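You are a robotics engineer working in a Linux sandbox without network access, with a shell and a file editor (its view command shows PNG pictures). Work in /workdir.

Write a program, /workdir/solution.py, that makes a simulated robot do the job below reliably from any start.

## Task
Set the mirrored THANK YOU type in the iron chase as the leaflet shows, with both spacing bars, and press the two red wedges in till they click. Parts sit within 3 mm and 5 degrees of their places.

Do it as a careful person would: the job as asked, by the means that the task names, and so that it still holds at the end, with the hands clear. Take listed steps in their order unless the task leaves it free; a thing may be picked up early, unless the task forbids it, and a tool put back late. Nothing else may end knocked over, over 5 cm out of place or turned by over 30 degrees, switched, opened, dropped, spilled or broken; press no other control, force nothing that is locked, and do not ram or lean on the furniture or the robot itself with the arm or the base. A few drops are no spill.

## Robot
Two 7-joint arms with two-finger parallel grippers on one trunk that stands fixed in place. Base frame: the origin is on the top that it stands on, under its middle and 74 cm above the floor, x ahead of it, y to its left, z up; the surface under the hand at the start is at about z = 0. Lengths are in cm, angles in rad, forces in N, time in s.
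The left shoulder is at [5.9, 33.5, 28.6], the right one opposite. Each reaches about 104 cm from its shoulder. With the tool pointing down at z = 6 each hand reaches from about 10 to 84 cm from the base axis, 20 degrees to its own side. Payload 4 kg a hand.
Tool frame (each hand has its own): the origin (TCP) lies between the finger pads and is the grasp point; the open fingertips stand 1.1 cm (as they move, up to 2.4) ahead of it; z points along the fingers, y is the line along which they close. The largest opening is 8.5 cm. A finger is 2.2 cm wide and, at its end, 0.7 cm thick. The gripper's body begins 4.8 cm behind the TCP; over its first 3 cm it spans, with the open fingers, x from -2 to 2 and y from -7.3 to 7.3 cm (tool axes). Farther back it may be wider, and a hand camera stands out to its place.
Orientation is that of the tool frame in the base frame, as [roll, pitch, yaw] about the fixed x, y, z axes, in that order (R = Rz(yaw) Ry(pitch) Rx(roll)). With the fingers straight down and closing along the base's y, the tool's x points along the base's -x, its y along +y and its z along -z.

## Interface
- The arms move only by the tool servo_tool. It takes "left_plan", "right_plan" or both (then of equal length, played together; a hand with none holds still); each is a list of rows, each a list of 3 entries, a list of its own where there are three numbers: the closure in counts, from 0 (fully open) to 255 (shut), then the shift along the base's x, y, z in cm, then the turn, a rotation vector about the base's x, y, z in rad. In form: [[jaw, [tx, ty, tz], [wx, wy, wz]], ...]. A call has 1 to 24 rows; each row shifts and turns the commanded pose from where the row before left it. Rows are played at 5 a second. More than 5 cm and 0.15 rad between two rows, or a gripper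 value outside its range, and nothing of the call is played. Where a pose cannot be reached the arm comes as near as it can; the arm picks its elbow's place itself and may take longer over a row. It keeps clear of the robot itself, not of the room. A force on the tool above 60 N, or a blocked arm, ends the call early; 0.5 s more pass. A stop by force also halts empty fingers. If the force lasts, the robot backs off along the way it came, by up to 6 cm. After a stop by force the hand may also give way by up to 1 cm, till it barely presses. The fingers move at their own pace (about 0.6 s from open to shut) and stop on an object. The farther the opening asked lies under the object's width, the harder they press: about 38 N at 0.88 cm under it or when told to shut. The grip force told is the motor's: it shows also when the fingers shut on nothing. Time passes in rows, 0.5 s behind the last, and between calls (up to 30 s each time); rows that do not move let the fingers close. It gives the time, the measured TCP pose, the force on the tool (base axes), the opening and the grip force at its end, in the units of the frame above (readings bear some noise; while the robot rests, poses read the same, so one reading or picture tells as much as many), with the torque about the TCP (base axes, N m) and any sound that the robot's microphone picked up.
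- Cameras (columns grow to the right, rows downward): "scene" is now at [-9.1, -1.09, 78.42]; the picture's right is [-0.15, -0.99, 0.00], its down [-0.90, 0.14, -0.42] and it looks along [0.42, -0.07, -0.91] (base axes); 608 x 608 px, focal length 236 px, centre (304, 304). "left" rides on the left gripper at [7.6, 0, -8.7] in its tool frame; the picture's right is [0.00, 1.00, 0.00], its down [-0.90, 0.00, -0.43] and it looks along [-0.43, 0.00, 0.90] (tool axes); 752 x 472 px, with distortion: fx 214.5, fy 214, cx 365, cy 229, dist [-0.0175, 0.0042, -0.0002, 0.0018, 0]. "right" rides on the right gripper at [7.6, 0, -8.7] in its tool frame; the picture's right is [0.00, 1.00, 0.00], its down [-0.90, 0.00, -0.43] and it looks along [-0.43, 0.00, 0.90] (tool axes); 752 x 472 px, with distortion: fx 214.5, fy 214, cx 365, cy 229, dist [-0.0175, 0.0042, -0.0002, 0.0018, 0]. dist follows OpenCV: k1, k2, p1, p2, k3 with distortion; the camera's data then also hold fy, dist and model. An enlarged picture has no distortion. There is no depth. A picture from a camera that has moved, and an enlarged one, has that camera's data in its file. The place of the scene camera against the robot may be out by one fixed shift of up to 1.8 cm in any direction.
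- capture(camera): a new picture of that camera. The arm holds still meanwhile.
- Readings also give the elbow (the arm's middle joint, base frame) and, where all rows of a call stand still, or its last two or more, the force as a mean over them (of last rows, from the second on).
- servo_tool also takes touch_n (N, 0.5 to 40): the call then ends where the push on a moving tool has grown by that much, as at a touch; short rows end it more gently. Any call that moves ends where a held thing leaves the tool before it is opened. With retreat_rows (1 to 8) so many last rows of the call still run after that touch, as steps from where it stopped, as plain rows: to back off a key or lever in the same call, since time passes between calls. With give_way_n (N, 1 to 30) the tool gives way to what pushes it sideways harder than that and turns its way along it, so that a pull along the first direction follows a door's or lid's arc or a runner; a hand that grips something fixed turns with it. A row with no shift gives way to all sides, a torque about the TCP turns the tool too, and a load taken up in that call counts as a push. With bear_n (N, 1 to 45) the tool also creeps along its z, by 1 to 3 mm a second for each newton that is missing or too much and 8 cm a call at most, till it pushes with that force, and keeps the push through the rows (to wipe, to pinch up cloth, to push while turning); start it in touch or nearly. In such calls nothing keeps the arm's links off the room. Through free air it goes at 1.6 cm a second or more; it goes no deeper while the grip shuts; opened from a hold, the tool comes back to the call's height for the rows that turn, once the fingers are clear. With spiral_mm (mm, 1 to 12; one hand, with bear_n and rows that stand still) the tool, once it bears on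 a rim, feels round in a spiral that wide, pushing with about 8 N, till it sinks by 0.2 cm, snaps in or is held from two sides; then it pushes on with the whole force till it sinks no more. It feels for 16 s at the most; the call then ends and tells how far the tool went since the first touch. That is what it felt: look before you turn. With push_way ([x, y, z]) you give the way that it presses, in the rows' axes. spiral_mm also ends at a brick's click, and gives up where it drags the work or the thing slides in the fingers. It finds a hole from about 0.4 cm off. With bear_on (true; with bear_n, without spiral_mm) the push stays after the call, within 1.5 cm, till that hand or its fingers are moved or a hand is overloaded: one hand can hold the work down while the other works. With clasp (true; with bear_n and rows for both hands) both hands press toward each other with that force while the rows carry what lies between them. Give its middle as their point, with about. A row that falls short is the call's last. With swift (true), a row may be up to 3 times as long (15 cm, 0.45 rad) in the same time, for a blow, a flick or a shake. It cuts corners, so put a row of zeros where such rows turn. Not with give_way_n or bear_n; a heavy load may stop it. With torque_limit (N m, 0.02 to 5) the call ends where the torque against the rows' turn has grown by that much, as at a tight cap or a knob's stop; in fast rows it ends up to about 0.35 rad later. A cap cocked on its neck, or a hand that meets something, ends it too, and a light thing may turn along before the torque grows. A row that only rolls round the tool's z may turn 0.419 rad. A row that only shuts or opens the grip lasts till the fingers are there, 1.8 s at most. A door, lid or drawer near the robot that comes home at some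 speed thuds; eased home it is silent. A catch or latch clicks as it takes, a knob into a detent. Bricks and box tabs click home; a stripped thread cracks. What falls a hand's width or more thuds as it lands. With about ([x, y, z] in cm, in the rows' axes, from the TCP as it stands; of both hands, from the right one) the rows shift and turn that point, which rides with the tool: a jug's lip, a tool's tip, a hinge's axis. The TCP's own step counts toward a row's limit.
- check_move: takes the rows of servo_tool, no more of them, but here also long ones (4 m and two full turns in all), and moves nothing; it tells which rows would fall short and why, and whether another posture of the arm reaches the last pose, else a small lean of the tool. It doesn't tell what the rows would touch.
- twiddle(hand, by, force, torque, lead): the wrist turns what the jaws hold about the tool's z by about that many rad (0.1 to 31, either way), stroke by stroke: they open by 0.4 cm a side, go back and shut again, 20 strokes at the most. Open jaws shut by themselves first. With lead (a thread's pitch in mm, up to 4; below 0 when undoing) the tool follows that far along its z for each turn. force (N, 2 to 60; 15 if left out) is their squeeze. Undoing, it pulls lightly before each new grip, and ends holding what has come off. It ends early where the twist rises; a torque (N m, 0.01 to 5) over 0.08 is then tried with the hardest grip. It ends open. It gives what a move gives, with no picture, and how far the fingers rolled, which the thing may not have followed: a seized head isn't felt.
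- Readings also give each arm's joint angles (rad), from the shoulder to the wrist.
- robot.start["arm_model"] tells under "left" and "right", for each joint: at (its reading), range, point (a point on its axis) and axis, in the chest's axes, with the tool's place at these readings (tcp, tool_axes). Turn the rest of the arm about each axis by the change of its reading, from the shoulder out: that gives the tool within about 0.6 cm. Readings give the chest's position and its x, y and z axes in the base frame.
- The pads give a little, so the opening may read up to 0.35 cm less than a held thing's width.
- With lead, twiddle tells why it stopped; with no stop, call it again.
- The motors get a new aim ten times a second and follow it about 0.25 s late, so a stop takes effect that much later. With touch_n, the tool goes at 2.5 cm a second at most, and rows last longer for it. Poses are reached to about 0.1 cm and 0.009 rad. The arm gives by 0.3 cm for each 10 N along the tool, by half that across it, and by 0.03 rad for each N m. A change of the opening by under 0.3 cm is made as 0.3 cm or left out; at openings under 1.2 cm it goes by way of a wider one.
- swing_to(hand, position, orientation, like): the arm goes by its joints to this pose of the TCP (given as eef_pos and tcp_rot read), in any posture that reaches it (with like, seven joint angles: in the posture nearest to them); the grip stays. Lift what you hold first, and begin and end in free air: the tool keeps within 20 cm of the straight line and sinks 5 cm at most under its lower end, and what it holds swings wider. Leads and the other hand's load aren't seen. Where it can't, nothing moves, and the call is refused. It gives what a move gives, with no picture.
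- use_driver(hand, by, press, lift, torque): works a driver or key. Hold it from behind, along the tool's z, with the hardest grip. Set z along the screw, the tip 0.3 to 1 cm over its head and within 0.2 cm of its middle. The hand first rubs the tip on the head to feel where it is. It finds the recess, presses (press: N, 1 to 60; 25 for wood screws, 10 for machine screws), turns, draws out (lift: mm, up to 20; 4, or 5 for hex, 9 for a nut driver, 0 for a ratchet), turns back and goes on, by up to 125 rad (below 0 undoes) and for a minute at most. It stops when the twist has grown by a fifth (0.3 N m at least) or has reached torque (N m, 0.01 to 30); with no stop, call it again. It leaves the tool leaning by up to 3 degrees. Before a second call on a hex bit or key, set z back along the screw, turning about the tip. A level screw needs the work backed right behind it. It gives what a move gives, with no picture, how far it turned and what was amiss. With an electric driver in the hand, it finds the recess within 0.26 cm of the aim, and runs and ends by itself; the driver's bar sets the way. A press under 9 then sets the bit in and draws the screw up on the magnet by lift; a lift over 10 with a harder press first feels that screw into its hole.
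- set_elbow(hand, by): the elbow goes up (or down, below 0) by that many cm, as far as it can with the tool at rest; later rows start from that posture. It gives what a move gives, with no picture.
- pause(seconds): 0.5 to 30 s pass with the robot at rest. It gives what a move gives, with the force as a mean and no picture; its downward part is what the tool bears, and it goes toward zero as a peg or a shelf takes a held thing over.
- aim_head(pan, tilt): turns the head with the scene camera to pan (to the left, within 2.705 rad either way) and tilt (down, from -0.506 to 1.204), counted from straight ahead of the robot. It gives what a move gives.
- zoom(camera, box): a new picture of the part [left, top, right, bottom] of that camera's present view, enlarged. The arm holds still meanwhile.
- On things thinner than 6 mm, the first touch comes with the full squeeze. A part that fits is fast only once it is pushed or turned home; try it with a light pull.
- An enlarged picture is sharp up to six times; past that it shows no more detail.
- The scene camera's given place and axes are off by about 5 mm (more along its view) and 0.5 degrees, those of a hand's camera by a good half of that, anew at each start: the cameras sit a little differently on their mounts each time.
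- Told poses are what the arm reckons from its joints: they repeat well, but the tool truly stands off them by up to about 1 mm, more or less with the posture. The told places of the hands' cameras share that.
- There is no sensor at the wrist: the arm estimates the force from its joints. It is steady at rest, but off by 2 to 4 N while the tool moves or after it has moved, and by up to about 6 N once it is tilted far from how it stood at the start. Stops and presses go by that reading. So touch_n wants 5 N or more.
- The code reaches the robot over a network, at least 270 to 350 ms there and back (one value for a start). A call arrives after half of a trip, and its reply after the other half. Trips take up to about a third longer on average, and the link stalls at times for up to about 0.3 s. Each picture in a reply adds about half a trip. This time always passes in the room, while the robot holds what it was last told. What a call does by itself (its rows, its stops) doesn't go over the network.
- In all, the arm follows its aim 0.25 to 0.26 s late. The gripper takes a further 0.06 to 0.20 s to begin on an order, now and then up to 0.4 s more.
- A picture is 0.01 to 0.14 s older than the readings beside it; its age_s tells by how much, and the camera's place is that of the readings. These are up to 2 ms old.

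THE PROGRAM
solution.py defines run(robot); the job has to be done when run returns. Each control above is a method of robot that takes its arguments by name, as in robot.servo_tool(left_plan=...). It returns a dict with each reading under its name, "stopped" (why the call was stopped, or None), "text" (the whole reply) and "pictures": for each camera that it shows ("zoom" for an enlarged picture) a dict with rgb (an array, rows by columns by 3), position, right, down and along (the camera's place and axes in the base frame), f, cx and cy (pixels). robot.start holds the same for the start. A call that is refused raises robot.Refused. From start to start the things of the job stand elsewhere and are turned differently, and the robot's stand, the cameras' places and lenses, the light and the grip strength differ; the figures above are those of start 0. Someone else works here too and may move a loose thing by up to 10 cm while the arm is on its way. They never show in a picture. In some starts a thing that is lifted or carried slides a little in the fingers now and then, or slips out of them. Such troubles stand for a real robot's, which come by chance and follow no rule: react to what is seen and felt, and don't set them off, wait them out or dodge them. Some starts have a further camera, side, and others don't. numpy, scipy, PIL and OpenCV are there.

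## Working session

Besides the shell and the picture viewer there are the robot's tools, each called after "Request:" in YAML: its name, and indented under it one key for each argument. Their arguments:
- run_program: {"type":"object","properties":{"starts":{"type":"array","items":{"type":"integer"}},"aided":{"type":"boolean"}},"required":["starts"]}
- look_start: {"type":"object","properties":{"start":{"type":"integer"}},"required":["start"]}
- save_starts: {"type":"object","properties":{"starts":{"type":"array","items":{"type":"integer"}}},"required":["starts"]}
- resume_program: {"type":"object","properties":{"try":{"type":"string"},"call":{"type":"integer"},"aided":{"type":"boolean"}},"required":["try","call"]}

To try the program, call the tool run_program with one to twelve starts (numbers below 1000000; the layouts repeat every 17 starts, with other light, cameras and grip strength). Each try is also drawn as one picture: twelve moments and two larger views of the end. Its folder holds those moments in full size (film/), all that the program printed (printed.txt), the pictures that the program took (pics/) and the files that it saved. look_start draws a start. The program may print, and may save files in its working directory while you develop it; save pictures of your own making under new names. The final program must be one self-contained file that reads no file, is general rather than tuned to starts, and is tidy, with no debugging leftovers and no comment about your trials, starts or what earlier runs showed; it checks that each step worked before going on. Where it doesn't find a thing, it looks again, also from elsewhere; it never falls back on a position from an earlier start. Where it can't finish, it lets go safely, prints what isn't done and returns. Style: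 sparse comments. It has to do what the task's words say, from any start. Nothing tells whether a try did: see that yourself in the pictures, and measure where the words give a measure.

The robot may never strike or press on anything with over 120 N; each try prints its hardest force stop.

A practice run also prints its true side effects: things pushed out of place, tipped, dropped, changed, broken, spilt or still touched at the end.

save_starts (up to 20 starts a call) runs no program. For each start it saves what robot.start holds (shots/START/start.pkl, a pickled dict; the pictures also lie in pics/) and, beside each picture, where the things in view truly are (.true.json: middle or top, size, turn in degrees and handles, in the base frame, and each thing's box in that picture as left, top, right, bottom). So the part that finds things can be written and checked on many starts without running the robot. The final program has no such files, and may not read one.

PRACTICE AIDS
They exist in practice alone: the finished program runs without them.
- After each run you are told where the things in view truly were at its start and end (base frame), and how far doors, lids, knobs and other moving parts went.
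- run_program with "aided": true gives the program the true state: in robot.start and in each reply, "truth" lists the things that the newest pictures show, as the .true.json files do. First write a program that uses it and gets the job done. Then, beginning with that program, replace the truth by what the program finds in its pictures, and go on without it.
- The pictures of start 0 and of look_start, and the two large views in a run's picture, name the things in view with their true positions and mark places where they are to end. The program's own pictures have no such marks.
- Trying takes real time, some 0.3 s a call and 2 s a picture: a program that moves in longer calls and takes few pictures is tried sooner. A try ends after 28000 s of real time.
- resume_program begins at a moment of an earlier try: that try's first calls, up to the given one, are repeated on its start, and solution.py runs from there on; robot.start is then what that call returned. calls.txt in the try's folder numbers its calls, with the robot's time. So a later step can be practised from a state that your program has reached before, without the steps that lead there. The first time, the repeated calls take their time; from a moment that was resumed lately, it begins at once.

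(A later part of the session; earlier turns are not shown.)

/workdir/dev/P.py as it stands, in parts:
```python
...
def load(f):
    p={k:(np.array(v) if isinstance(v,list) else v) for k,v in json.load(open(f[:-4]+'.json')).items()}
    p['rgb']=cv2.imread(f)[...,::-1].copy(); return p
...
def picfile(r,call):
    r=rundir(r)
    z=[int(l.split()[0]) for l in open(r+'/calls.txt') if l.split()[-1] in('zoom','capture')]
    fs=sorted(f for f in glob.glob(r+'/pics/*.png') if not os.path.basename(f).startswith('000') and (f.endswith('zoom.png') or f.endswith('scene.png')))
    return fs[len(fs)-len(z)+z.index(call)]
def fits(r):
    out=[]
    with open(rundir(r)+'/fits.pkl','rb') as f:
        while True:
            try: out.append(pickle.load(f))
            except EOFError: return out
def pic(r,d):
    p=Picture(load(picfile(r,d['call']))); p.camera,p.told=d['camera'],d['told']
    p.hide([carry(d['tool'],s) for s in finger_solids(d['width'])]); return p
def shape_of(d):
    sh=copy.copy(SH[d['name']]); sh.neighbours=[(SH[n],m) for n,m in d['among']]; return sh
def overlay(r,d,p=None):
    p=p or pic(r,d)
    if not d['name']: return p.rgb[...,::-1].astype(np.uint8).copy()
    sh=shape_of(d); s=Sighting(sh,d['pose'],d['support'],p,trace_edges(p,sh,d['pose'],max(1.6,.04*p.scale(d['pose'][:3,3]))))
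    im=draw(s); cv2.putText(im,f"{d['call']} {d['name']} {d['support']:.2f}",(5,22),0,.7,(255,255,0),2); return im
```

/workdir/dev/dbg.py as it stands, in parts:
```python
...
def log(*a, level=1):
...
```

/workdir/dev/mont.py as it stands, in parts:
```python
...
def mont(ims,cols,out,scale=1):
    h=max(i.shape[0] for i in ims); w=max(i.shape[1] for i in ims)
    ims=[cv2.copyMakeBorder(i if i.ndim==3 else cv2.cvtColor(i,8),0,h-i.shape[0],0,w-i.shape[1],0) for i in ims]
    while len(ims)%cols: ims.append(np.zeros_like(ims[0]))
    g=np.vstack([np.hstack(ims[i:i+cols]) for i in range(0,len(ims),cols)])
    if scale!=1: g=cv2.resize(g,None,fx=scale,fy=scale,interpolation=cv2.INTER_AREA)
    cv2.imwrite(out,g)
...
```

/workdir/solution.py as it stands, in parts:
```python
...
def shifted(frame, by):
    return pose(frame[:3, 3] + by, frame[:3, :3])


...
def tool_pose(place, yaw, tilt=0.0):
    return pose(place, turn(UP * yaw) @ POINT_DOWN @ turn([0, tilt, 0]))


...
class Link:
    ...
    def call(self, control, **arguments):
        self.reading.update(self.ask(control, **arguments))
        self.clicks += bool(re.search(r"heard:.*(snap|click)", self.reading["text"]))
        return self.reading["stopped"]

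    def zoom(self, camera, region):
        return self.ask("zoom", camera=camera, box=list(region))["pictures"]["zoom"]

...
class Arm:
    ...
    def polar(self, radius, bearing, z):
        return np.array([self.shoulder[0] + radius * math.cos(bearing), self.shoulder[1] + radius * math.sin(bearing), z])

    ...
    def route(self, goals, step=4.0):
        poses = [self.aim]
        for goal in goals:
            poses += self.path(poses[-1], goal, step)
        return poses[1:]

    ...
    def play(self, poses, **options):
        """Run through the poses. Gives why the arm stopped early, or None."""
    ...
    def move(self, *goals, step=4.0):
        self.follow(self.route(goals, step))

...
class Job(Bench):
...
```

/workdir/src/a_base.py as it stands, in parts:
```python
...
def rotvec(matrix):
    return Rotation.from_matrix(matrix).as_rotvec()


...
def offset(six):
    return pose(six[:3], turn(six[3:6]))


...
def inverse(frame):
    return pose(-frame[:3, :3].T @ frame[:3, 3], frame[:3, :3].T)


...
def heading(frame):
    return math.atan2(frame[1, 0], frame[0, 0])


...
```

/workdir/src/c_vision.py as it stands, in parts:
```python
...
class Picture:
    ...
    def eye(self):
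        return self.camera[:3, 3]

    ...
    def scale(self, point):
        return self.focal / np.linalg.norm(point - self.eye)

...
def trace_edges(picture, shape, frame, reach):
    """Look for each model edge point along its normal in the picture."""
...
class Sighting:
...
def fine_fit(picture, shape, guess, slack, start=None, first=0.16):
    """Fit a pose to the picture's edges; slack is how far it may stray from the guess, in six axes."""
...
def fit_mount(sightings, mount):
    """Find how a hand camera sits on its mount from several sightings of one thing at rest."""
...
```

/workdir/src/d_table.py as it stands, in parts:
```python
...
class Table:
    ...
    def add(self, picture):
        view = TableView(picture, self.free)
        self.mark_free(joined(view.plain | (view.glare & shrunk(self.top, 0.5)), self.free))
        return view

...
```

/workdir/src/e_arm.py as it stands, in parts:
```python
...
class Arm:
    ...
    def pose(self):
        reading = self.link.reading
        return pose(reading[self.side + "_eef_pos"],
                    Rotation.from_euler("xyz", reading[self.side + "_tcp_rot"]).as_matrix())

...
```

View /workdir/runs/020_start42/film.png

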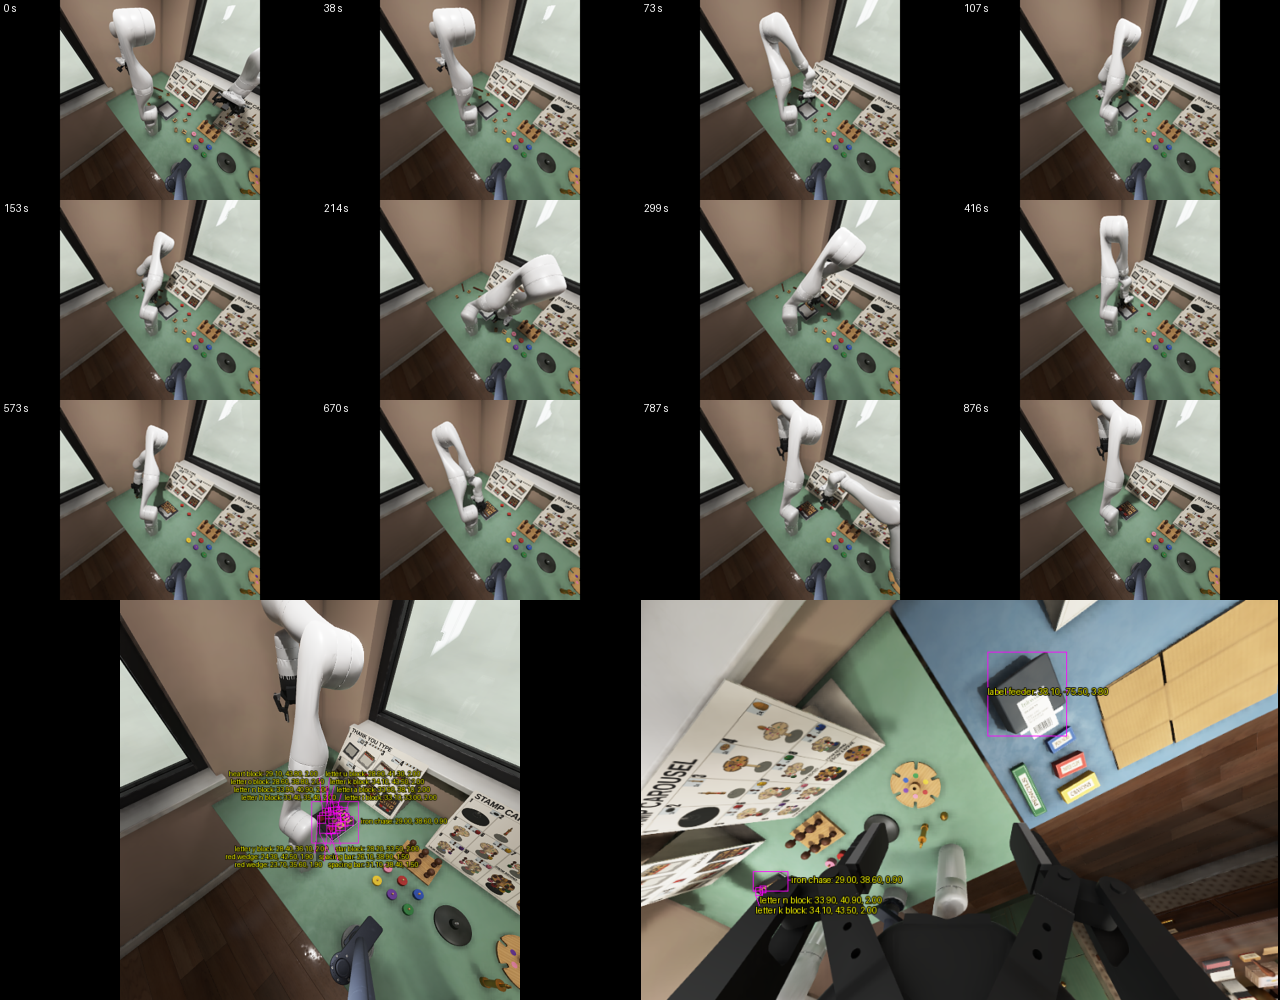

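```bash
cd /workdir/dev; cat show.py; cat mont.py; python3 show.py 020_start53 3 0.6 275 288 304 320 340 364 422 443; grep -E "^ *(275|288|304|320|443|444) " ../runs/020_start53/log.txt | cut -c1-260
```

```text
from P import *
# show.py run cols scale call...
r=sys.argv[1]; F=fits(r) if os.path.exists(rundir(r)+'/fits.pkl') else []; ims=[]
for c in map(int,sys.argv[4:]):
    ds=[d for d in F if d['call']==c]
    ims.append(overlay(r,max(ds,key=lambda d:d['support'] or 0)) if ds else cv2.imread(picfile(r,c)))
mont(ims,int(sys.argv[2]),'/workdir/t.png',float(sys.argv[3]))
import sys,cv2,numpy as np
def mont(ims,cols,out,scale=1):
    h=max(i.shape[0] for i in ims); w=max(i.shape[1] for i in ims)
    ims=[cv2.copyMakeBorder(i if i.ndim==3 else cv2.cvtColor(i,8),0,h-i.shape[0],0,w-i.shape[1],0) for i in ims]
    while len(ims)%cols: ims.append(np.zeros_like(ims[0]))
    g=np.vstack([np.hstack(ims[i:i+cols]) for i in range(0,len(ims),cols)])
    if scale!=1: g=cv2.resize(g,None,fx=scale,fy=scale,interpolation=cv2.INTER_AREA)
    cv2.imwrite(out,g)
if __name__=='__main__':
    mont([cv2.imread(f) for f in sys.argv[3:]],int(sys.argv[1]),'/workdir/t.png',float(sys.argv[2]))
 275 430.1~     id [14.48 48.41] [('heart', 0.41), ('star', 0.35), ('T', 0.32), ('wedge', 0.49), ('bar', 0.29)] [('heart', 0.4, 0.01), ('star', 0.21, 0.02), ('T', 0.29, 0.03), ('wedge', 0.22, 0.03)]
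 275 430.1    gone ('heart', 0.3951890170574188)
 275 430.1  TROUBLE the heart is not where it was
 288 447.1~     id [14.72 48.41] [('heart', 0.42), ('star', 0.36), ('Y', 0.32), ('wedge', 0.5), ('bar', 0.28)] [('heart', 0.56, 0.02), ('star', 0.17, 0.02), ('Y', 0.3, 0.01), ('wedge', 0.34, 0.02)]
 288 447.1    gone ('heart', 0.5618557333946228)
 288 447.1  TROUBLE the heart is not where it was
 304 467.1~     id [14.72 48.42] [('heart', 0.42), ('star', 0.36), ('Y', 0.33), ('wedge', 0.51), ('bar', 0.28)] [('heart', 0.25, 0.01), ('star', 0.22, 0.03), ('Y', 0.28, 0.01), ('wedge', 0.21, 0.03)]
 304 467.1    gone ('Y', 0.27546629309654236)
 304 467.1  TROUBLE the heart is not where it was
 320 487.3~     id [14.71 48.41] [('heart', 0.49), ('star', 0.4), ('Y', 0.36), ('wedge', 0.52), ('bar', 0.29)] [('heart', 0.58, 0.02), ('star', 0.4, 0.02), ('Y', 0.35, 0.0), ('wedge', 0.47, 0.03)]
 320 487.3    gone ('heart', 0.5773195624351501)
 320 487.3  TROUBLE the heart is not where it was
 443 644.1~     id [14.64 48.38] [('heart', 0.5), ('star', 0.41), ('Y', 0.36), ('wedge', 0.52), ('bar', 0.29)] [('heart', 0.8, 0.0), ('star', 0.43, 0.01), ('Y', 0.33, 0.02), ('wedge', 0.44, 0.03)]
 443 644.1~   close heart [14.53 48.41 0.00 yaw 141.9 tilt 0.0] 0.8
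 444 646.0~    miss [-0.15  0.36 -0.45] [-0.36  0.64  0.9   2.44 -0.63  0.7   0.9 ]
```

View /workdir/t.png

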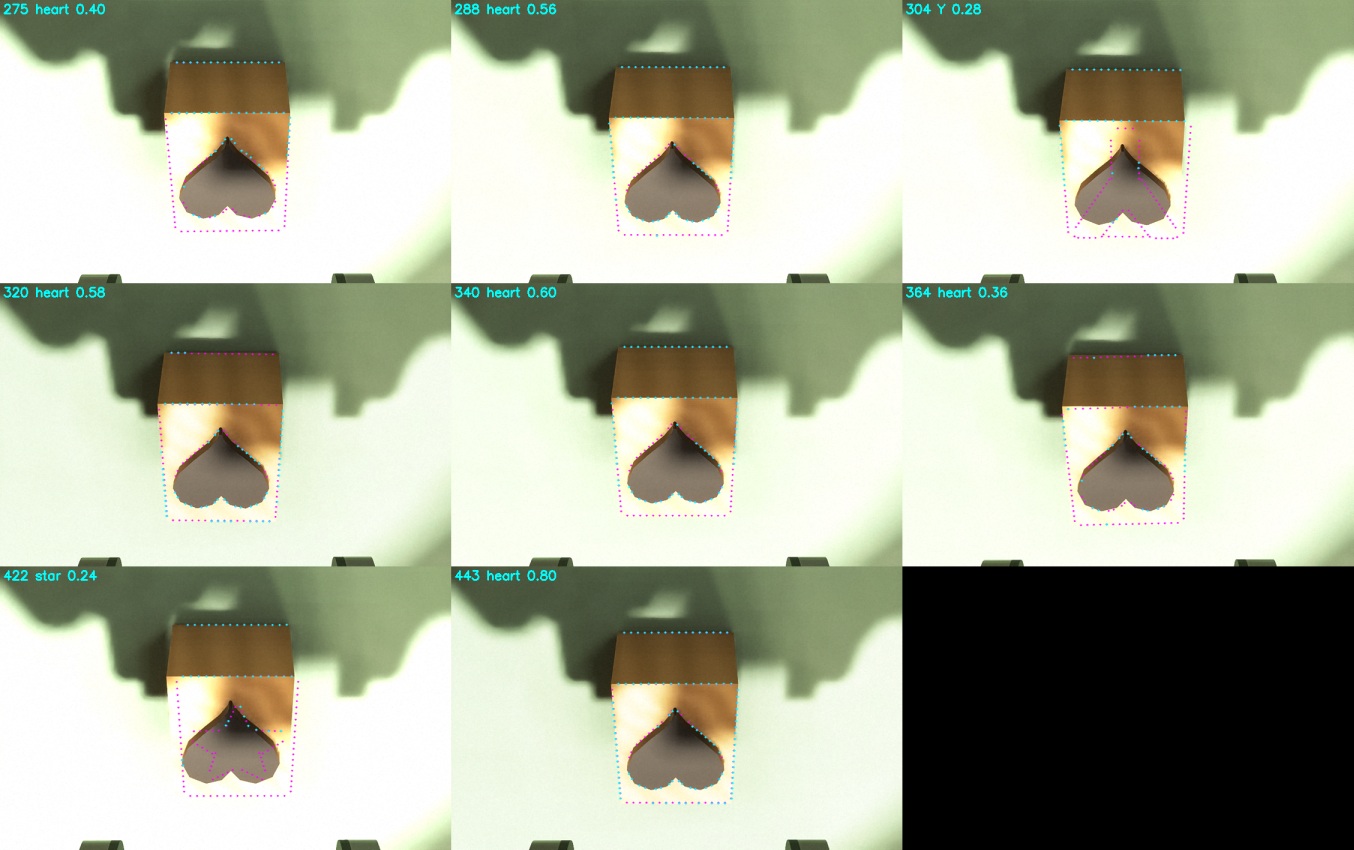

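```bash
cd /workdir/dev; cat > s2.py <<'E'
from P import *
# s2.py cols scale run:call ...
ims=[]
for a in sys.argv[3:]:
    r,c=a.split(':'); c=int(c); F=fits(r)
    ds=[d for d in F if d['call']==c]
    im=overlay(r,max(ds,key=lambda d:d['support'] or 0)) if ds else cv2.imread(picfile(r,c))
    cv2.putText(im,r,(5,460),0,.8,(0,0,255),2); ims.append(im)
mont(ims,int(sys.argv[1]),'/workdir/t.png',float(sys.argv[2]))
E
grep -B8 -A12 "grip missed" ../runs/020_start39/log.txt ../runs/020_start44/log.txt | cut -c1-200 | sed 's/.*log.txt.//' ; python3 s2.py 3 .6 020_start38:188 020_start39:187 020_start39:272 020_start41:91 020_start44:184 020_start44:251 020_start45:149 020_start51:155 020_start53:127
```

```text
 268 413.9~    go left [27.98 29.7   8.41] cost 0.0 top 11.2
 269 417.0~    miss [-0.27  0.47  0.02] [ 1.72  0.48  0.81  2.14 -0.61  0.74  0.49]
 270 419.5~    miss [-0.    0.45  0.32] [ 1.43  0.37  1.09  2.42 -0.65  0.73  0.35]
 271 422.0~    miss [-0.1   0.94 -0.46] [ 0.85  0.55  1.15  2.44 -0.8   0.8   0.36]
 272 422.0~     id [28.04 29.73] [('heart', 0.78), ('star', 0.58), ('A', 0.5), ('wedge', 0.54), ('bar', 0.29)] [('heart', 0.97, 0.05), ('star', 0.49, 0.05), ('A', 0.28, 0.0
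 272 422.0~   close heart [27.81 29.81 0.00 yaw -147.0 tilt 0.0] 0.97
 273 423.9~    miss [ 0.02  0.11 -0.15] [ 0.79  0.61  1.07  2.47 -0.93  0.76  0.48]
 275 427.6~   width 2.35 3.4 dz -0.0
 275 427.6  TROUBLE the grip missed the heart
 277 430.9~    miss [ 0.12 -0.72  0.49] [ 0.88  0.52  1.17  2.44 -0.77  0.81  0.33]
 278 430.9~    go left [32.79 23.56 16.  ] cost 0.0 top 16.0
 279 433.6~    miss [ 0.39 -0.14 -0.23] [ 1.2   0.6   1.51  2.37 -0.76  0.99 -0.36]
 280 435.2~    elbow -20.5 by 4.3 [14.69, 18.61, 67.19] [ 1.09  0.4   1.21  2.37 -0.58  0.81 -0.63]
 281 437.4~    miss [ 0.29 -0.21 -0.57] [ 1.4   0.55  1.55  2.29 -0.68  0.98 -1.4 ]
 282 439.1~    elbow -19.3 by 3.5 [10.88, 17.9, 67.59] [ 1.32  0.37  1.32  2.29 -0.51  0.85 -1.64]
 283 440.7~    miss [ 0.22 -0.75 -0.13] [ 1.43  0.43  1.44  2.25 -0.55  0.9  -1.9 ]
 285 440.7~     id [18.44 28.07] [('heart', 0.79), ('star', 0.6), ('Y', 0.52), ('wedge', 0.58), ('bar', 0.27)] [('heart', 0.82, 0.06), ('star', 0.37, 0.06), ('Y', 0.34, 0.0
 285 440.7    found heart [18.69 28.38 0.00 yaw -141.9 tilt 0.0] 0.82
 286 440.7~     id [34.21 44.32] [('heart', 0.22), ('star', 0.21), ('Y', 0.21), ('wedge', 0.27), ('bar', 0.39)] [('bar', 0.46, 0.12)]
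 286 440.7  PLAN heart ('right', 0, 0.0) cost 5.2 [18.69 28.38 0.00 yaw -141.9 tilt 0.0] via [17.00 -2.00 0.00 yaw 180.0 tilt 0.0]
 287 440.7~    go left [46.62 27.5  42.  ] cost 0.0 top 42.0
--
 180 289.2~    go left [37.87 18.16  8.11] cost 0.0 top 42.0
 181 292.0~    miss [-0.32  0.48 -0.36] [ 0.87  0.27  0.83  1.83 -0.31  1.13  0.86]
 182 293.6~    elbow -6.4 by -1.3 [13.9, 20.81, 68.09] [ 1.05  0.34  1.12  1.83 -0.42  1.18  0.99]
 183 296.1~    miss [-0.14  0.86 -0.67] [ 0.82  0.51  0.67  2.24 -0.85  0.61  1.86]
 184 296.1~     id [37.85 18.23] [('H', 0.68), ('N', 0.58), ('U', 0.57), ('wedge', 0.48), ('bar', 0.29)] [('H', 0.97, 0.07), ('N', 0.57, 0.06), ('U', 0.53, 0.07), ('wedge',
 184 296.1~   close H [37.83 18.00 0.00 yaw -77.8 tilt 0.0] 0.97
 185 298.1~    miss [-0.01  0.15 -0.4 ] [ 0.77  0.56  0.6   2.25 -0.94  0.55  1.94]
 187 301.8~   width 2.41 3.4 dz 0.02
 187 301.8  TROUBLE the grip missed the H
 189 305.1~    miss [-0.   -0.39 -0.  ] [ 0.85  0.48  0.7   2.23 -0.81  0.63  1.83]
 190 305.1~    go left [34.23 19.64 16.  ] cost 0.0 top 16.0
 191 307.9~    miss [-0.5  -0.69  0.5 ] [ 1.25  0.41  1.11  2.19 -0.56  0.82  0.9 ]
 192 309.6~    miss [ 0.12 -0.12 -0.23] [ 1.39  0.41  1.26  2.18 -0.52  0.89  0.63]
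 194 309.6~     id [36.22 11.24] [('H', 0.62), ('heart', 0.54), ('U', 0.49), ('wedge', 0.49), ('bar', 0.26)] [('H', 0.84, 0.05), ('heart', 0.61, 0.05), ('U', 0.45, 0.06), (
 194 309.6    found H [36.11 11.06 0.00 yaw -83.1 tilt 0.0] 0.84
 194 309.6  PLAN H ('left', 0, 0.15) cost 1.2 [36.11 11.06 0.00 yaw -83.1 tilt 0.0] 
 195 309.6~    go left [36.11 11.    8.11] cost 0.0 top 16.0
 196 314.5~    miss [ 0.09 -0.29  0.33] [ 1.16  0.44  0.87  2.17 -0.65  0.74  1.26]
 197 316.5~    miss [ 0.47  0.58 -0.85] [ 0.99  0.52  0.63  2.18 -0.82  0.6   1.71]
 198 316.5~     id [36.11 11.06] [('H', 0.68), ('N', 0.57), ('heart', 0.57), ('wedge', 0.49), ('bar', 0.29)] [('H', 0.95, 0.07), ('N', 0.6, 0.06), ('heart', 0.7, 0.08), ('w
 198 316.5~   close H [36.23 11.04 0.00 yaw -83.1 tilt 0.0] 0.95
```

View /workdir/t.png

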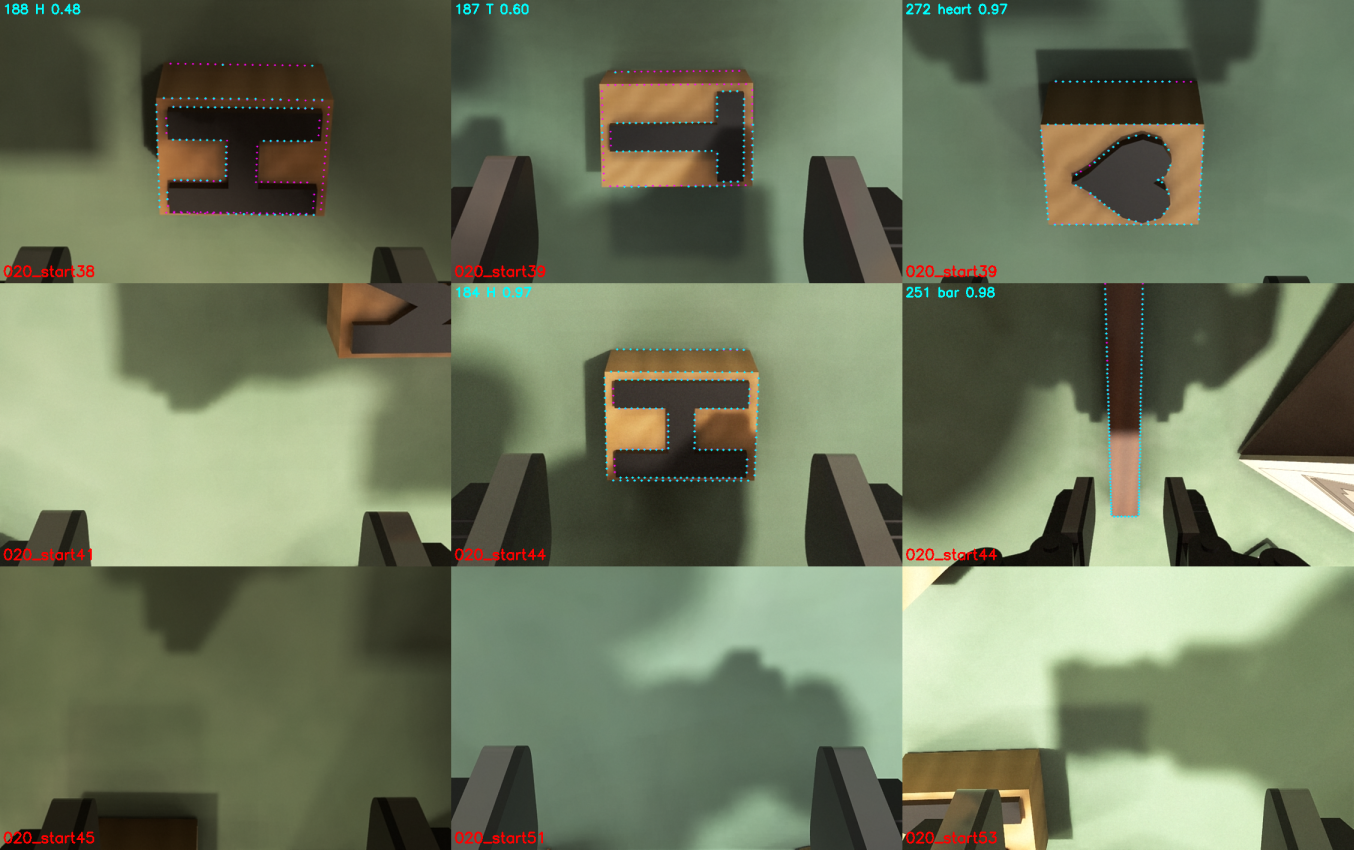

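```bash
cd /workdir/dev; cat > e11.py <<'E'
from P import *
for r,c in (('020_start38',188),('020_start39',187),('020_start39',272),('020_start44',184)):
    d=[d for d in fits(r) if d['call']==c][0]
    f=picfile(r,c); j=json.load(open(f[:-4]+'.json')); p=Picture(load(f))
    print(r,c,j)
    e=inverse(d['told'])@p.told; print('  diff mm',e[:3,3]*10,'mrad',rotvec(e[:3,:3])*1000, 'base', (p.told-d['told'])[:3,3]*10)
# distribution over all
D=[]
for r in sorted(glob.glob('/workdir/runs/020_*')):
    seen=set()
    for d in fits(r):
        if d['call'] in seen: continue
        seen.add(d['call'])
        f=picfile(r,d['call']); j=json.load(open(f[:-4]+'.json'))
        axes=Rotation.from_matrix(np.stack([j[k] for k in ("right","down","along")],1)).as_matrix()
        e=inverse(d['told'])@pose(j['position'],axes)
        D.append(np.r_[np.linalg.norm(e[:3,3])*10,np.linalg.norm(rotvec(e[:3,:3]))*1000])
D=np.array(D); print(len(D),np.percentile(D,[50,90,99,100],axis=0))
E
python3 e11.py; sed -n 185,192p ../runs/020_start38/calls.txt
```

```text
020_start38 188 {'position': [36.09, 30.25, 16.61], 'right': [0.1791, -0.9839, -0.0021], 'down': [-0.8873, -0.1625, 0.4315], 'along': [-0.4249, -0.0754, -0.9021], 'f': 1287.6, 'cx': 373.6, 'cy': 235.7, 'age_s': 0.117}
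  diff mm [ 1.68 -2.96  1.02] mrad [-0.34  1.51  1.16] base [ 2.49 -1.24 -2.2 ]
020_start39 187 {'position': [38.98, -34.23, 18.78], 'right': [-0.8776, 0.4793, -0.0009], 'down': [0.4742, 0.8686, 0.1439], 'along': [0.0698, 0.1259, -0.9896], 'f': 1285.9, 'cx': 373.6, 'cy': 109.0, 'age_s': 0.025}
  diff mm [0.32 1.12 2.52] mrad [-2.5   4.85  0.08] base [ 0.43  1.43 -2.34]
020_start39 272 {'position': [35.43, 34.65, 15.88], 'right': [0.543, -0.8398, 0.0], 'down': [-0.6937, -0.4485, 0.5636], 'along': [-0.4733, -0.3059, -0.8261], 'f': 1271.9, 'cx': 379.6, 'cy': 310.3, 'age_s': 0.047}
  diff mm [-0.95 -0.2  -0.61] mrad [-0.77  2.56  2.37] base [-0.09  1.07  0.39]
020_start44 184 {'position': [39.19, 12.16, 17.9], 'right': [-0.9766, -0.2151, 0.0017], 'down': [-0.2052, 0.9343, 0.2917], 'along': [-0.0644, 0.2845, -0.9565], 'f': 1273.2, 'cx': 364.6, 'cy': 172.8, 'age_s': 0.034}
  diff mm [-0.55  0.77 -0.68] mrad [ 2.6   0.23 -0.39] base [0.43 0.64 0.88]
1384 [[ 1.23  1.86]
 [ 1.96  3.18]
 [ 2.89  5.03]
 [ 3.55 10.53]]
185 292.8 s check_move
186 297.8 s servo_tool
187 301.1 s servo_tool
188 301.5 s zoom
189 303.3 s servo_tool
190 304.4 s servo_tool
191 304.9 s check_move
192 308.1 s servo_tool
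```

```bash
cd /workdir/dev; cat > e12.py <<'E'
from P import *
for r in ('020_start52','020_start54','020_start45'):
    F=[d for d in fits(r) if d['name']=='chase' and d['side']=='left' and d['support']>.7 and d['tool'][2,3]<12]
    seen={}
    for d in F:
        if d['call'] not in seen or d['support']>seen[d['call']]['support']: seen[d['call']]=d
    F=list(seen.values())
    E=[]
    for mode in (0,1):
        S=[]
        for d in F:
            p=pic(r,d); q=Picture(load(picfile(r,d['call'])))
            sh=shape_of(d); ed=trace_edges(p,sh,d['pose'],max(1.6,.06*p.scale(d['pose'][:3,3])))
            if mode:
                e=inverse(p.told)@q.told; E.append(np.r_[e[:3,3]*10,rotvec(e[:3,:3])*1000]); p.told=q.told
            S.append(Sighting(sh,d['pose'],1,p,ed))
        m,ch=fit_mount(S,np.zeros(6))
        out=[]
        for s in S:
            s.picture.camera=s.picture.told@offset(m)
            f=fine_fit(s.picture,s.shape,ch,np.array([1,1,1,1e-4,1e-4,.2])); e=inverse(ch)@f.pose; out.append(np.r_[e[:3,3]*10,heading(e)*1000])
        print(r,mode,len(S),'mount',m*1000,'sd mm',np.std(out,0))
    print(' diff mean',np.mean(E,0),'sd',np.std(E,0))
E
python3 e12.py
```

```text
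020_start52 0 18 mount [-267.43  -42.22   91.96    3.71   -3.18    3.56] sd mm [0.16 0.17 0.17 0.95]
020_start52 1 18 mount [-217.63   18.47  140.54    4.33   -3.61    3.95] sd mm [0.14 0.18 0.11 0.35]
 diff mean [-0.61 -0.14 -0.05 -0.15 -1.51  0.48] sd [0.36 0.46 0.26 0.82 0.72 0.7 ]
020_start54 0 12 mount [-400.66    5.35  241.23   -0.37   -3.12    9.47] sd mm [0.11 0.2  0.13 0.84]
020_start54 1 12 mount [-366.62   -7.36  255.48    0.35   -4.48   11.63] sd mm [0.15 0.17 0.12 0.54]
 diff mean [-0.61 -0.37 -0.29 -0.93  1.21  0.84] sd [0.49 0.51 0.27 0.9  0.67 0.65]
020_start45 0 14 mount [-212.59   32.39 -195.87    0.04    0.51    6.13] sd mm [0.2  0.15 0.19 2.28]
020_start45 1 14 mount [-301.22  -40.11 -241.04    0.09    0.58    4.18] sd mm [0.14 0.1  0.12 0.33]
 diff mean [ 0.26  1.2   0.56 -0.67  1.5   1.86] sd [0.62 0.41 0.3  0.75 1.11 2.26]
```

```bash
cd /workdir; cat > dev/probe.py <<'E'

def run(robot):
    job = Job(robot)
    arm = job.left
    def show(tag, T):
        e = inverse(arm.aim) @ T
        print(tag, "mm", (T - arm.aim)[:3, 3] * 10, "mrad", rotvec(e[:3, :3]) * 1000)
    print("camera", arm.camera[:3, 3], rotvec(arm.camera[:3, :3]))
    for r, b, z, t in ((40, 0.0, 15, 0), (45, -0.4, 9, 0.2), (68, -0.3, 9, 0), (40, -0.3, 9, -0.2), (30, -0.5, 12, 0)):
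        stopped = arm.play(arm.route([tool_pose(arm.polar(r, b, z), b, t)]))
        show("move", arm.pose)
        for k in range(2):
            reply = robot.zoom(camera="left", box=[100, 100, 400, 300])
            if r == 40 and z == 15 and k == 0: print(list(reply), reply["text"])
            show(" zoom", Picture(reply["pictures"]["zoom"]).told @ inverse(arm.camera))
        job.link.call("pause", seconds=0.5)
        show(" pause", arm.pose)
        reply = robot.zoom(camera="left", box=[100, 100, 400, 300])
        show(" zoom", Picture(reply["pictures"]["zoom"]).told @ inverse(arm.camera))
        job.link.call("pause", seconds=1)
        show(" pause", arm.pose)
        arm.play([arm.aim])
        show(" still", arm.pose)
E
cat src/*.py dev/dbg.py dev/probe.py > solution.py
```

```text
(no output)
```

Request:
run_program:
  starts: [52,38]

```text
start 52: the program ran to its end; ended at 45 s after 36 calls; force stops 0; side effects: none; picture: runs/021_start52/film.png
truly, at the start (base frame, cm): iron chase middle [31.5, -2.8, 0.9], turned -92.0 degrees; letter t block middle [15.2, -24.8, 1.2], turned -26.0 degrees; letter h block middle [14.0, 7.9, 1.2], turned -7.0 degrees; letter a block middle [41.5, -16.8, 1.2], turned -57.0 degrees; letter n block middle [31.9, 9.3, 1.2], turned 88.0 degrees; letter k block middle [39.7, 24.8, 1.2], turned -18.0 degrees; star block middle [30.4, 26.7, 1.2], turned -89.0 degrees; letter y block middle [39.0, -23.8, 1.2], turned 179.0 degrees; letter o block middle [40.6, 15.7, 1.2], turned 81.0 degrees; letter u block middle [28.2, -16.2, 1.2], turned -85.0 degrees; heart block middle [13.5, -5.4, 1.2], turned 18.0 degrees; spacing bar middle [29.5, 17.0, 0.7], turned -149.0 degrees; spacing bar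 middle [47.5, -4.6, 0.7], turned 57.0 degrees; red wedge middle [32.3, -28.6, 1.1], turned -26.0 degrees; red wedge middle [46.5, -25.4, 1.1], turned 19.0 degrees; leaflet middle [63.4, -4.5, 13.3], turned -90.0 degrees
truly, at the end (base frame, cm): iron chase middle [31.5, -2.8, 0.9], turned -92.0 degrees; letter t block middle [15.2, -24.8, 1.2], turned -26.0 degrees; letter h block middle [14.0, 7.9, 1.2], turned -7.0 degrees; letter a block middle [41.5, -16.8, 1.2], turned -57.0 degrees; letter n block middle [31.9, 9.3, 1.2], turned 88.0 degrees; letter k block middle [39.7, 24.8, 1.2], turned -18.0 degrees; star block middle [30.4, 26.7, 1.2], turned -89.0 degrees; letter y block middle [39.0, -23.8, 1.2], turned 179.0 degrees; letter o block middle [40.6, 15.7, 1.2], turned 81.0 degrees; letter u block middle [28.2, -16.2, 1.2], turned -85.0 degrees; heart block middle [13.5, -5.4, 1.2], turned 18.0 degrees; spacing bar middle [29.5, 17.0, 0.7], turned -149.0 degrees; spacing bar middle [47.5, -4.6, 0.7], turned 57.0 degrees; red wedge middle [32.3, -28.6, 1.1], turned -26.0 degrees; red wedge middle [46.5, -25.4, 1.1], turned 19.0 degrees; stamp handle middle [48.0, -39.0, 3.8], turned 90.0 degrees
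camera [ 7.57  0.02 -8.74] [-0.35 -0.35  1.54]
move mm [ 0.2 -0.6 -0.5] mrad [-3.32 -0.51  2.  ]
['stopped', 'text', '2.30 times; it has an f, cx and cy of its own', 'pictures'] 2.30 times; it has an f, cx and cy of its own
 zoom mm [ 1.6   0.31 -0.18] mrad [-1.61  0.57  3.36]
 zoom mm [ 1.72  0.34 -0.11] mrad [-1.58  0.89  3.74]
 pause mm [ 0.4 -0.6 -0.3] mrad [-1.32 -0.51  3.  ]
 zoom mm [ 1.6   0.34 -0.19] mrad [-1.58  0.66  3.74]
 pause mm [ 0.4 -0.6 -0.2] mrad [-1.32 -0.51  3.  ]
 still mm [ 0.4 -0.6 -0.2] mrad [-1.32 -0.51  3.  ]
move mm [ 0.1 -0.5 -0.7] mrad [ 3.34 -4.48  0.28]
 zoom mm [ 1.65  0.14 -0.3 ] mrad [ 3.02 -2.85  0.56]
 zoom mm [ 1.68  0.13 -0.12] mrad [ 2.96 -2.51  0.63]
 pause mm [ 0.3 -0.3 -0.4] mrad [ 1.34 -4.48  0.28]
 zoom mm [ 1.67  0.15 -0.21] mrad [ 3.03 -2.69  0.67]
 pause mm [ 0.3 -0.4 -0.4] mrad [ 1.34 -2.48  0.28]
 still mm [ 0.3 -0.4 -0.4] mrad [ 1.34 -3.48  0.28]
move mm [0. 0. 0.] mrad [0. 0. 0.]
 zoom mm [-3.74  1.81 -2.4 ] mrad [-11.42 -53.21  -9.63]
 zoom mm [-4.11  1.49 -2.27] mrad [-12.71 -54.88 -13.2 ]
 pause mm [-5.3  0.5 -2.3] mrad [-12.84 -57.39 -14.52]
 zoom mm [-4.13  1.46 -2.36] mrad [-13.   -55.07 -13.29]
 pause mm [-5.3  0.5 -2.3] mrad [-12.84 -57.39 -14.52]
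 still mm [-5.3  0.5 -2.3] mrad [-12.84 -57.39 -14.52]
move mm [-7.2  3.  -9.3] mrad [ -20.62 -103.47  -19.34]
 zoom mm [-6.26  4.22 -9.31] mrad [ -19.56 -102.67  -18.49]
 zoom mm [-6.24  4.13 -9.32] mrad [ -19.5  -102.5   -18.38]
 pause mm [-7.3  3.  -9.4] mrad [ -20.62 -103.47  -19.34]
 zoom mm [-6.24  4.13 -9.34] mrad [ -19.54 -102.34  -18.37]
 pause mm [-7.2  3.  -9.4] mrad [ -20.62 -103.47  -19.34]
 still mm [-7.3  3.  -9.4] mrad [ -20.62 -103.47  -19.34]
move mm [-7.7  3.5 -9.7] mrad [-21.17 -93.68 -17.18]
 zoom mm [-6.1   4.09 -9.76] mrad [-20.89 -95.26 -16.92]
 zoom mm [-6.02  3.98 -9.74] mrad [-21.05 -95.52 -17.01]
 pause mm [-7.4  3.4 -9.7] mrad [-21.19 -95.68 -17.2 ]
 zoom mm [-6.03  3.97 -9.74] mrad [-21.03 -95.57 -17.12]
 pause mm [-7.3  3.4 -9.7] mrad [-21.19 -95.68 -17.2 ]
 still mm [-7.4  3.4 -9.7] mrad [-21.19 -95.68 -17.2 ]

start 38: the program ran to its end; ended at 46 s after 36 calls; force stops 0; side effects: none; picture: runs/021_start38/film.png
truly, at the start (base frame, cm): iron chase middle [33.2, -4.5, 0.9], turned -90.0 degrees; letter t block middle [31.6, 9.8, 1.2], turned -120.0 degrees; letter h block middle [28.9, 28.7, 1.2], turned -170.0 degrees; letter a block middle [11.6, -20.6, 1.2], turned 134.0 degrees; letter n block middle [47.8, -12.3, 1.2], turned -162.0 degrees; letter k block middle [20.1, 17.8, 1.2], turned -1.0 degrees; star block middle [22.0, 8.6, 1.2], turned 136.0 degrees; letter y block middle [42.8, -21.8, 1.2], turned -43.0 degrees; letter o block middle [44.0, 9.6, 1.2], turned 33.0 degrees; letter u block middle [16.1, -6.0, 1.2], turned 133.0 degrees; heart block middle [15.2, -11.5, 1.2], turned 71.0 degrees; spacing bar middle [12.2, 4.8, 0.7], turned -91.0 degrees; spacing bar middle [43.3, 17.2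, 0.7], turned 158.0 degrees; red wedge middle [48.3, 1.4, 1.1], turned 61.0 degrees; red wedge middle [31.5, -19.2, 1.1], turned -172.0 degrees; stamp handle middle [48.0, -39.0, 3.8], turned 90.0 degrees
truly, at the end (base frame, cm): iron chase middle [33.2, -4.5, 0.9], turned -90.0 degrees; letter t block middle [31.6, 9.8, 1.2], turned -120.0 degrees; letter h block middle [28.9, 28.7, 1.2], turned -170.0 degrees; letter a block middle [11.6, -20.6, 1.2], turned 134.0 degrees; letter n block middle [47.8, -12.3, 1.2], turned -162.0 degrees; letter k block middle [20.1, 17.8, 1.2], turned -1.0 degrees; star block middle [22.0, 8.6, 1.2], turned 136.0 degrees; letter y block middle [42.8, -21.8, 1.2], turned -43.0 degrees; letter o block middle [44.0, 9.6, 1.2], turned 33.0 degrees; letter u block middle [16.1, -6.0, 1.2], turned 133.0 degrees; heart block middle [15.2, -11.5, 1.2], turned 71.0 degrees; spacing bar middle [12.2, 4.8, 0.7], turned -91.0 degrees; spacing bar middle [43.3, 17.2, 0.7], turned 158.0 degrees; red wedge middle [48.3, 1.4, 1.1], turned 61.0 degrees; red wedge middle [31.5, -19.2, 1.1], turned -172.0 degrees; stamp handle middle [48.0, -39.0, 3.8], turned 90.0 degrees
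camera [ 7.68  0.06 -8.72] [-0.35 -0.35  1.54]
move mm [ 0.3 -0.4  0.2] mrad [0. 0. 2.]
['stopped', 'text', '2.30 times; it has an f, cx and cy of its own', 'pictures'] 2.30 times; it has an f, cx and cy of its own
 zoom mm [-0.86  1.23 -0.03] mrad [0.01 1.63 2.35]
 zoom mm [-0.72  1.25  0.14] mrad [0.01 2.03 2.62]
 pause mm [-0.2  0.  -0.1] mrad [-0.  0.  3.]
 zoom mm [-0.72  1.25  0.14] mrad [-0.01  2.03  2.66]
 pause mm [-0.2  0.  -0.1] mrad [-0.  0.  3.]
 still mm [-0.1  0.  -0.1] mrad [-0.  0.  3.]
move mm [-0.2  0.1 -0.6] mrad [ 2.33 -1.18  5.24]
 zoom mm [-0.56  1.29 -0.45] mrad [2.41 0.44 4.24]
 zoom mm [-0.56  1.43 -0.17] mrad [2.2  0.75 3.74]
 pause mm [-0.5  0.2 -0.5] mrad [ 0.72 -1.18  3.28]
 zoom mm [-0.57  1.44 -0.26] mrad [2.22 0.63 3.75]
 pause mm [-0.5  0.2 -0.4] mrad [ 0.72 -1.18  3.28]
 still mm [-0.5  0.2 -0.4] mrad [ 0.72 -1.18  3.28]
move mm [0. 0. 0.] mrad [0. 0. 0.]
 zoom mm [-0.53  1.07  1.83] mrad [-10.86 -35.87  -7.81]
 zoom mm [-0.81  1.03  2.39] mrad [-11.54 -39.    -8.81]
 pause mm [-0.4 -0.4  2.2] mrad [-12.55 -39.92  -8.36]
 zoom mm [-0.79  1.    2.25] mrad [-11.73 -38.53  -8.88]
 pause mm [-0.4 -0.5  2.1] mrad [-12.56 -41.92  -8.38]
 still mm [-0.4 -0.5  2.1] mrad [-12.56 -41.92  -8.38]
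move mm [-2.3  1.3 -3.9] mrad [-16.46 -80.82 -10.5 ]
 zoom mm [-2.58  2.52 -3.69] mrad [-16.39 -79.71 -10.9 ]
 zoom mm [-2.49  2.52 -3.78] mrad [-16.41 -79.85 -10.89]
 pause mm [-2.  1. -4.] mrad [-16.47 -82.82 -10.51]
 zoom mm [-2.48  2.52 -3.71] mrad [-16.37 -79.57 -10.9 ]
 pause mm [-2.  1. -4.] mrad [-16.47 -82.82 -10.51]
 still mm [-2.  1. -4.] mrad [-16.47 -82.82 -10.51]
move mm [-2.4  2.  -4.5] mrad [-13.24 -78.01 -15.82]
 zoom mm [-2.42  3.48 -4.38] mrad [-11.69 -77.65 -16.59]
 zoom mm [-2.36  3.48 -4.54] mrad [-11.79 -78.15 -16.71]
 pause mm [-1.9  2.1 -4.8] mrad [-13.25 -80.01 -15.84]
 zoom mm [-2.36  3.48 -4.45] mrad [-11.83 -78.08 -16.68]
 pause mm [-2.   2.1 -4.8] mrad [-13.25 -80.01 -15.84]
 still mm [-2.   2.1 -4.8] mrad [-13.25 -80.01 -15.84]
```

```bash
cd /workdir; cat > dev/probe.py <<'E'

def run(robot):
    job = Job(robot)
    for arm in job.arms:
        def show(tag, C):
            print(arm.side, tag, "cm", np.round(C[:3, 3], 3).tolist(), "mrad", np.round(rotvec(arm.camera[:3, :3].T @ C[:3, :3]) * 1000, 1).tolist(),
                  "tcp mm", np.round((arm.camera @ inverse(C))[:3, 3] * 10, 2).tolist())
        def zoom(b=(0, 0, 752, 472)):
            return Picture(robot.zoom(camera=arm.side, box=list(b))["pictures"]["zoom"]).told
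        show("start", arm.camera)
        show("zoom", inverse(arm.pose) @ zoom())
        show("capture", inverse(arm.pose) @ Picture(robot.capture(camera=arm.side)["pictures"][arm.side]).told)
        job.link.call("pause", seconds=0.5)
        show("paused", inverse(arm.pose) @ zoom())
        home = arm.aim
        for k in range(4):
            arm.move(shifted(home, np.array([-2, 0, -1.0]) * k) @ pose(yaw=0.3 * k))
            job.link.call("pause", seconds=1)
            show("moved", inverse(arm.pose) @ zoom((100, 100, 300, 300)))
        arm.move(home)
E
cat src/*.py dev/dbg.py dev/probe.py > solution.py
```

```text
(no output)
```

Request:
run_program:
  starts: [52]

```text
start 52: the program ran to its end; ended at 61 s after 37 calls; force stops 0; side effects: none; picture: runs/022_start52/film.png
truly, at the start (base frame, cm): iron chase middle [31.5, -2.8, 0.9], turned -92.0 degrees; letter t block middle [15.2, -24.8, 1.2], turned -26.0 degrees; letter h block middle [14.0, 7.9, 1.2], turned -7.0 degrees; letter a block middle [41.5, -16.8, 1.2], turned -57.0 degrees; letter n block middle [31.9, 9.3, 1.2], turned 88.0 degrees; letter k block middle [39.7, 24.8, 1.2], turned -18.0 degrees; star block middle [30.4, 26.7, 1.2], turned -89.0 degrees; letter y block middle [39.0, -23.8, 1.2], turned 179.0 degrees; letter o block middle [40.6, 15.7, 1.2], turned 81.0 degrees; letter u block middle [28.2, -16.2, 1.2], turned -85.0 degrees; heart block middle [13.5, -5.4, 1.2], turned 18.0 degrees; spacing bar middle [29.5, 17.0, 0.7], turned -149.0 degrees; spacing bar middle [47.5, -4.6, 0.7], turned 57.0 degrees; red wedge middle [32.3, -28.6, 1.1], turned -26.0 degrees; red wedge middle [46.5, -25.4, 1.1], turned 19.0 degrees; leaflet middle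 [63.4, -4.5, 13.3], turned -90.0 degrees
truly, at the end (base frame, cm): iron chase middle [31.5, -2.8, 0.9], turned -92.0 degrees; letter t block middle [15.2, -24.8, 1.2], turned -26.0 degrees; letter h block middle [14.0, 7.9, 1.2], turned -7.0 degrees; letter a block middle [41.5, -16.8, 1.2], turned -57.0 degrees; letter n block middle [31.9, 9.3, 1.2], turned 88.0 degrees; letter k block middle [39.7, 24.8, 1.2], turned -18.0 degrees; star block middle [30.4, 26.7, 1.2], turned -89.0 degrees; letter y block middle [39.0, -23.8, 1.2], turned 179.0 degrees; letter o block middle [40.6, 15.7, 1.2], turned 81.0 degrees; letter u block middle [28.2, -16.2, 1.2], turned -85.0 degrees; heart block middle [13.5, -5.4, 1.2], turned 18.0 degrees; spacing bar middle [29.5, 17.0, 0.7], turned -149.0 degrees; spacing bar middle [47.5, -4.6, 0.7], turned 57.0 degrees; red wedge middle [32.3, -28.6, 1.1], turned -26.0 degrees; red wedge middle [46.5, -25.4, 1.1], turned 19.0 degrees; leaflet middle [63.4, -4.5, 13.3], turned -90.0 degrees
left start cm [7.57, 0.022, -8.74] mrad [0.0, 0.0, 0.0] tcp mm [-0.0, -0.0, -0.0]
left zoom cm [7.56, -0.008, -8.75] mrad [-0.2, -0.1, 0.5] tcp mm [0.12, 0.33, 0.12]
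left capture cm [7.56, 0.002, -8.75] mrad [-0.1, -0.1, 0.4] tcp mm [0.11, 0.23, 0.11]
left paused cm [7.56, 0.022, -8.74] mrad [-0.0, -0.1, 0.3] tcp mm [0.1, 0.02, -0.0]
left moved cm [7.56, 0.022, -8.74] mrad [-0.0, -0.1, 0.4] tcp mm [0.1, 0.03, -0.0]
left moved cm [7.587, 0.081, -8.76] mrad [-0.7, -0.4, 1.2] tcp mm [-0.11, -0.51, 0.25]
left moved cm [7.633, 0.071, -8.751] mrad [0.9, -1.2, 1.1] tcp mm [-0.71, -0.32, 0.04]
left moved cm [7.638, 0.076, -8.725] mrad [-0.2, -1.4, 0.7] tcp mm [-0.66, -0.37, -0.13]
right start cm [7.593, -0.112, -8.635] mrad [0.0, 0.0, 0.0] tcp mm [-0.0, -0.0, 0.0]
right zoom cm [7.593, -0.102, -8.635] mrad [0.0, 0.0, -0.0] tcp mm [-0.0, -0.1, 0.0]
right capture cm [7.593, -0.102, -8.635] mrad [0.0, 0.0, 0.0] tcp mm [0.0, -0.1, 0.0]
right paused cm [7.593, -0.102, -8.645] mrad [0.0, 0.0, -0.0] tcp mm [0.0, -0.1, 0.1]
right moved cm [7.593, -0.102, -8.645] mrad [0.0, 0.0, -0.0] tcp mm [0.0, -0.1, 0.1]
right moved cm [7.582, -0.095, -8.605] mrad [-0.8, -1.5, -0.0] tcp mm [0.18, -0.01, -0.24]
right moved cm [7.533, -0.096, -8.633] mrad [0.1, 0.5, -0.8] tcp mm [0.59, -0.24, -0.03]
right moved cm [7.542, -0.048, -8.628] mrad [-0.9, -0.0, 0.0] tcp mm [0.58, -0.64, -0.01]
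```

```bash
cd /workdir/dev; cat > e13.py <<'E'
from P import *
import re
rows=[]
for r in sorted(glob.glob('/workdir/runs/020_*')):
    miss={}
    for l in open(r+'/log.txt'):
        m=re.match(r'\s*(\d+?)\s*\d*\.\d[ ~]+miss \[([^\]]*)\]',l[:4]+' '+l[4:])
        if m: miss[int(l[:4])]=np.linalg.norm(np.array(m.group(2).split(),float))
    for side in ('left','right'):
        D={d['call']:d for d in fits(r) if d['side']==side}
        if len(D)<10: continue
        A=[];B=[]
        for c,d in D.items():
            q=Picture.__new__(Picture); j=json.load(open(picfile(r,c)[:-4]+'.json'))
            A.append(np.c_[np.eye(3),d['tool'][:3,:3]]); B.append((np.array(j['position'])-d['told'][:3,3])*10)
        A=np.array(A);B=np.array(B); w=np.ones(len(A))
        for _ in range(5):
            x=np.linalg.lstsq((A*w[:,None,None]).reshape(-1,6),(B*w[:,None]).ravel(),rcond=1e-3)[0]
            res=np.linalg.norm(A@x-B,axis=1); w=1/np.sqrt(1+(res/.5)**2)
        for (c,d),e in zip(D.items(),res):
            if c-1 in miss: rows.append((miss[c-1],e,np.linalg.norm(d['tool'][:2,3]-[5.9,33.5*(1 if side=='left' else -1)])))
R=np.array(rows); print(len(R))
for lo,hi in ((0,.5),(.5,.8),(.8,1),(1,1.3),(1.3,1.7),(1.7,9)):
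    k=(R[:,0]>=lo)&(R[:,0]<hi); print('miss',lo,hi,k.sum(),np.percentile(R[k,1],[50,90,100]))
for lo,hi in ((0,30),(30,50),(50,60),(60,65),(65,90)):
    k=(R[:,2]>=lo)&(R[:,2]<hi); print('radius',lo,hi,k.sum(),np.percentile(R[k,1],[50,90,100]))
E
python3 e13.py
```

```text
259
miss 0 0.5 100 [0.36 0.7  1.27]
miss 0.5 0.8 105 [0.46 0.78 1.08]
miss 0.8 1 31 [0.42 0.86 0.99]
miss 1 1.3 16 [0.59 1.01 1.47]
miss 1.3 1.7 2 [0.6  0.7  0.73]
miss 1.7 9 5 [2.46 2.93 2.94]
radius 0 30 53 [0.45 0.77 0.99]
radius 30 50 139 [0.39 0.72 1.47]
radius 50 60 34 [0.5  0.89 0.98]
radius 60 65 9 [0.65 0.73 0.76]
radius 65 90 24 [0.59 2.41 2.94]
```

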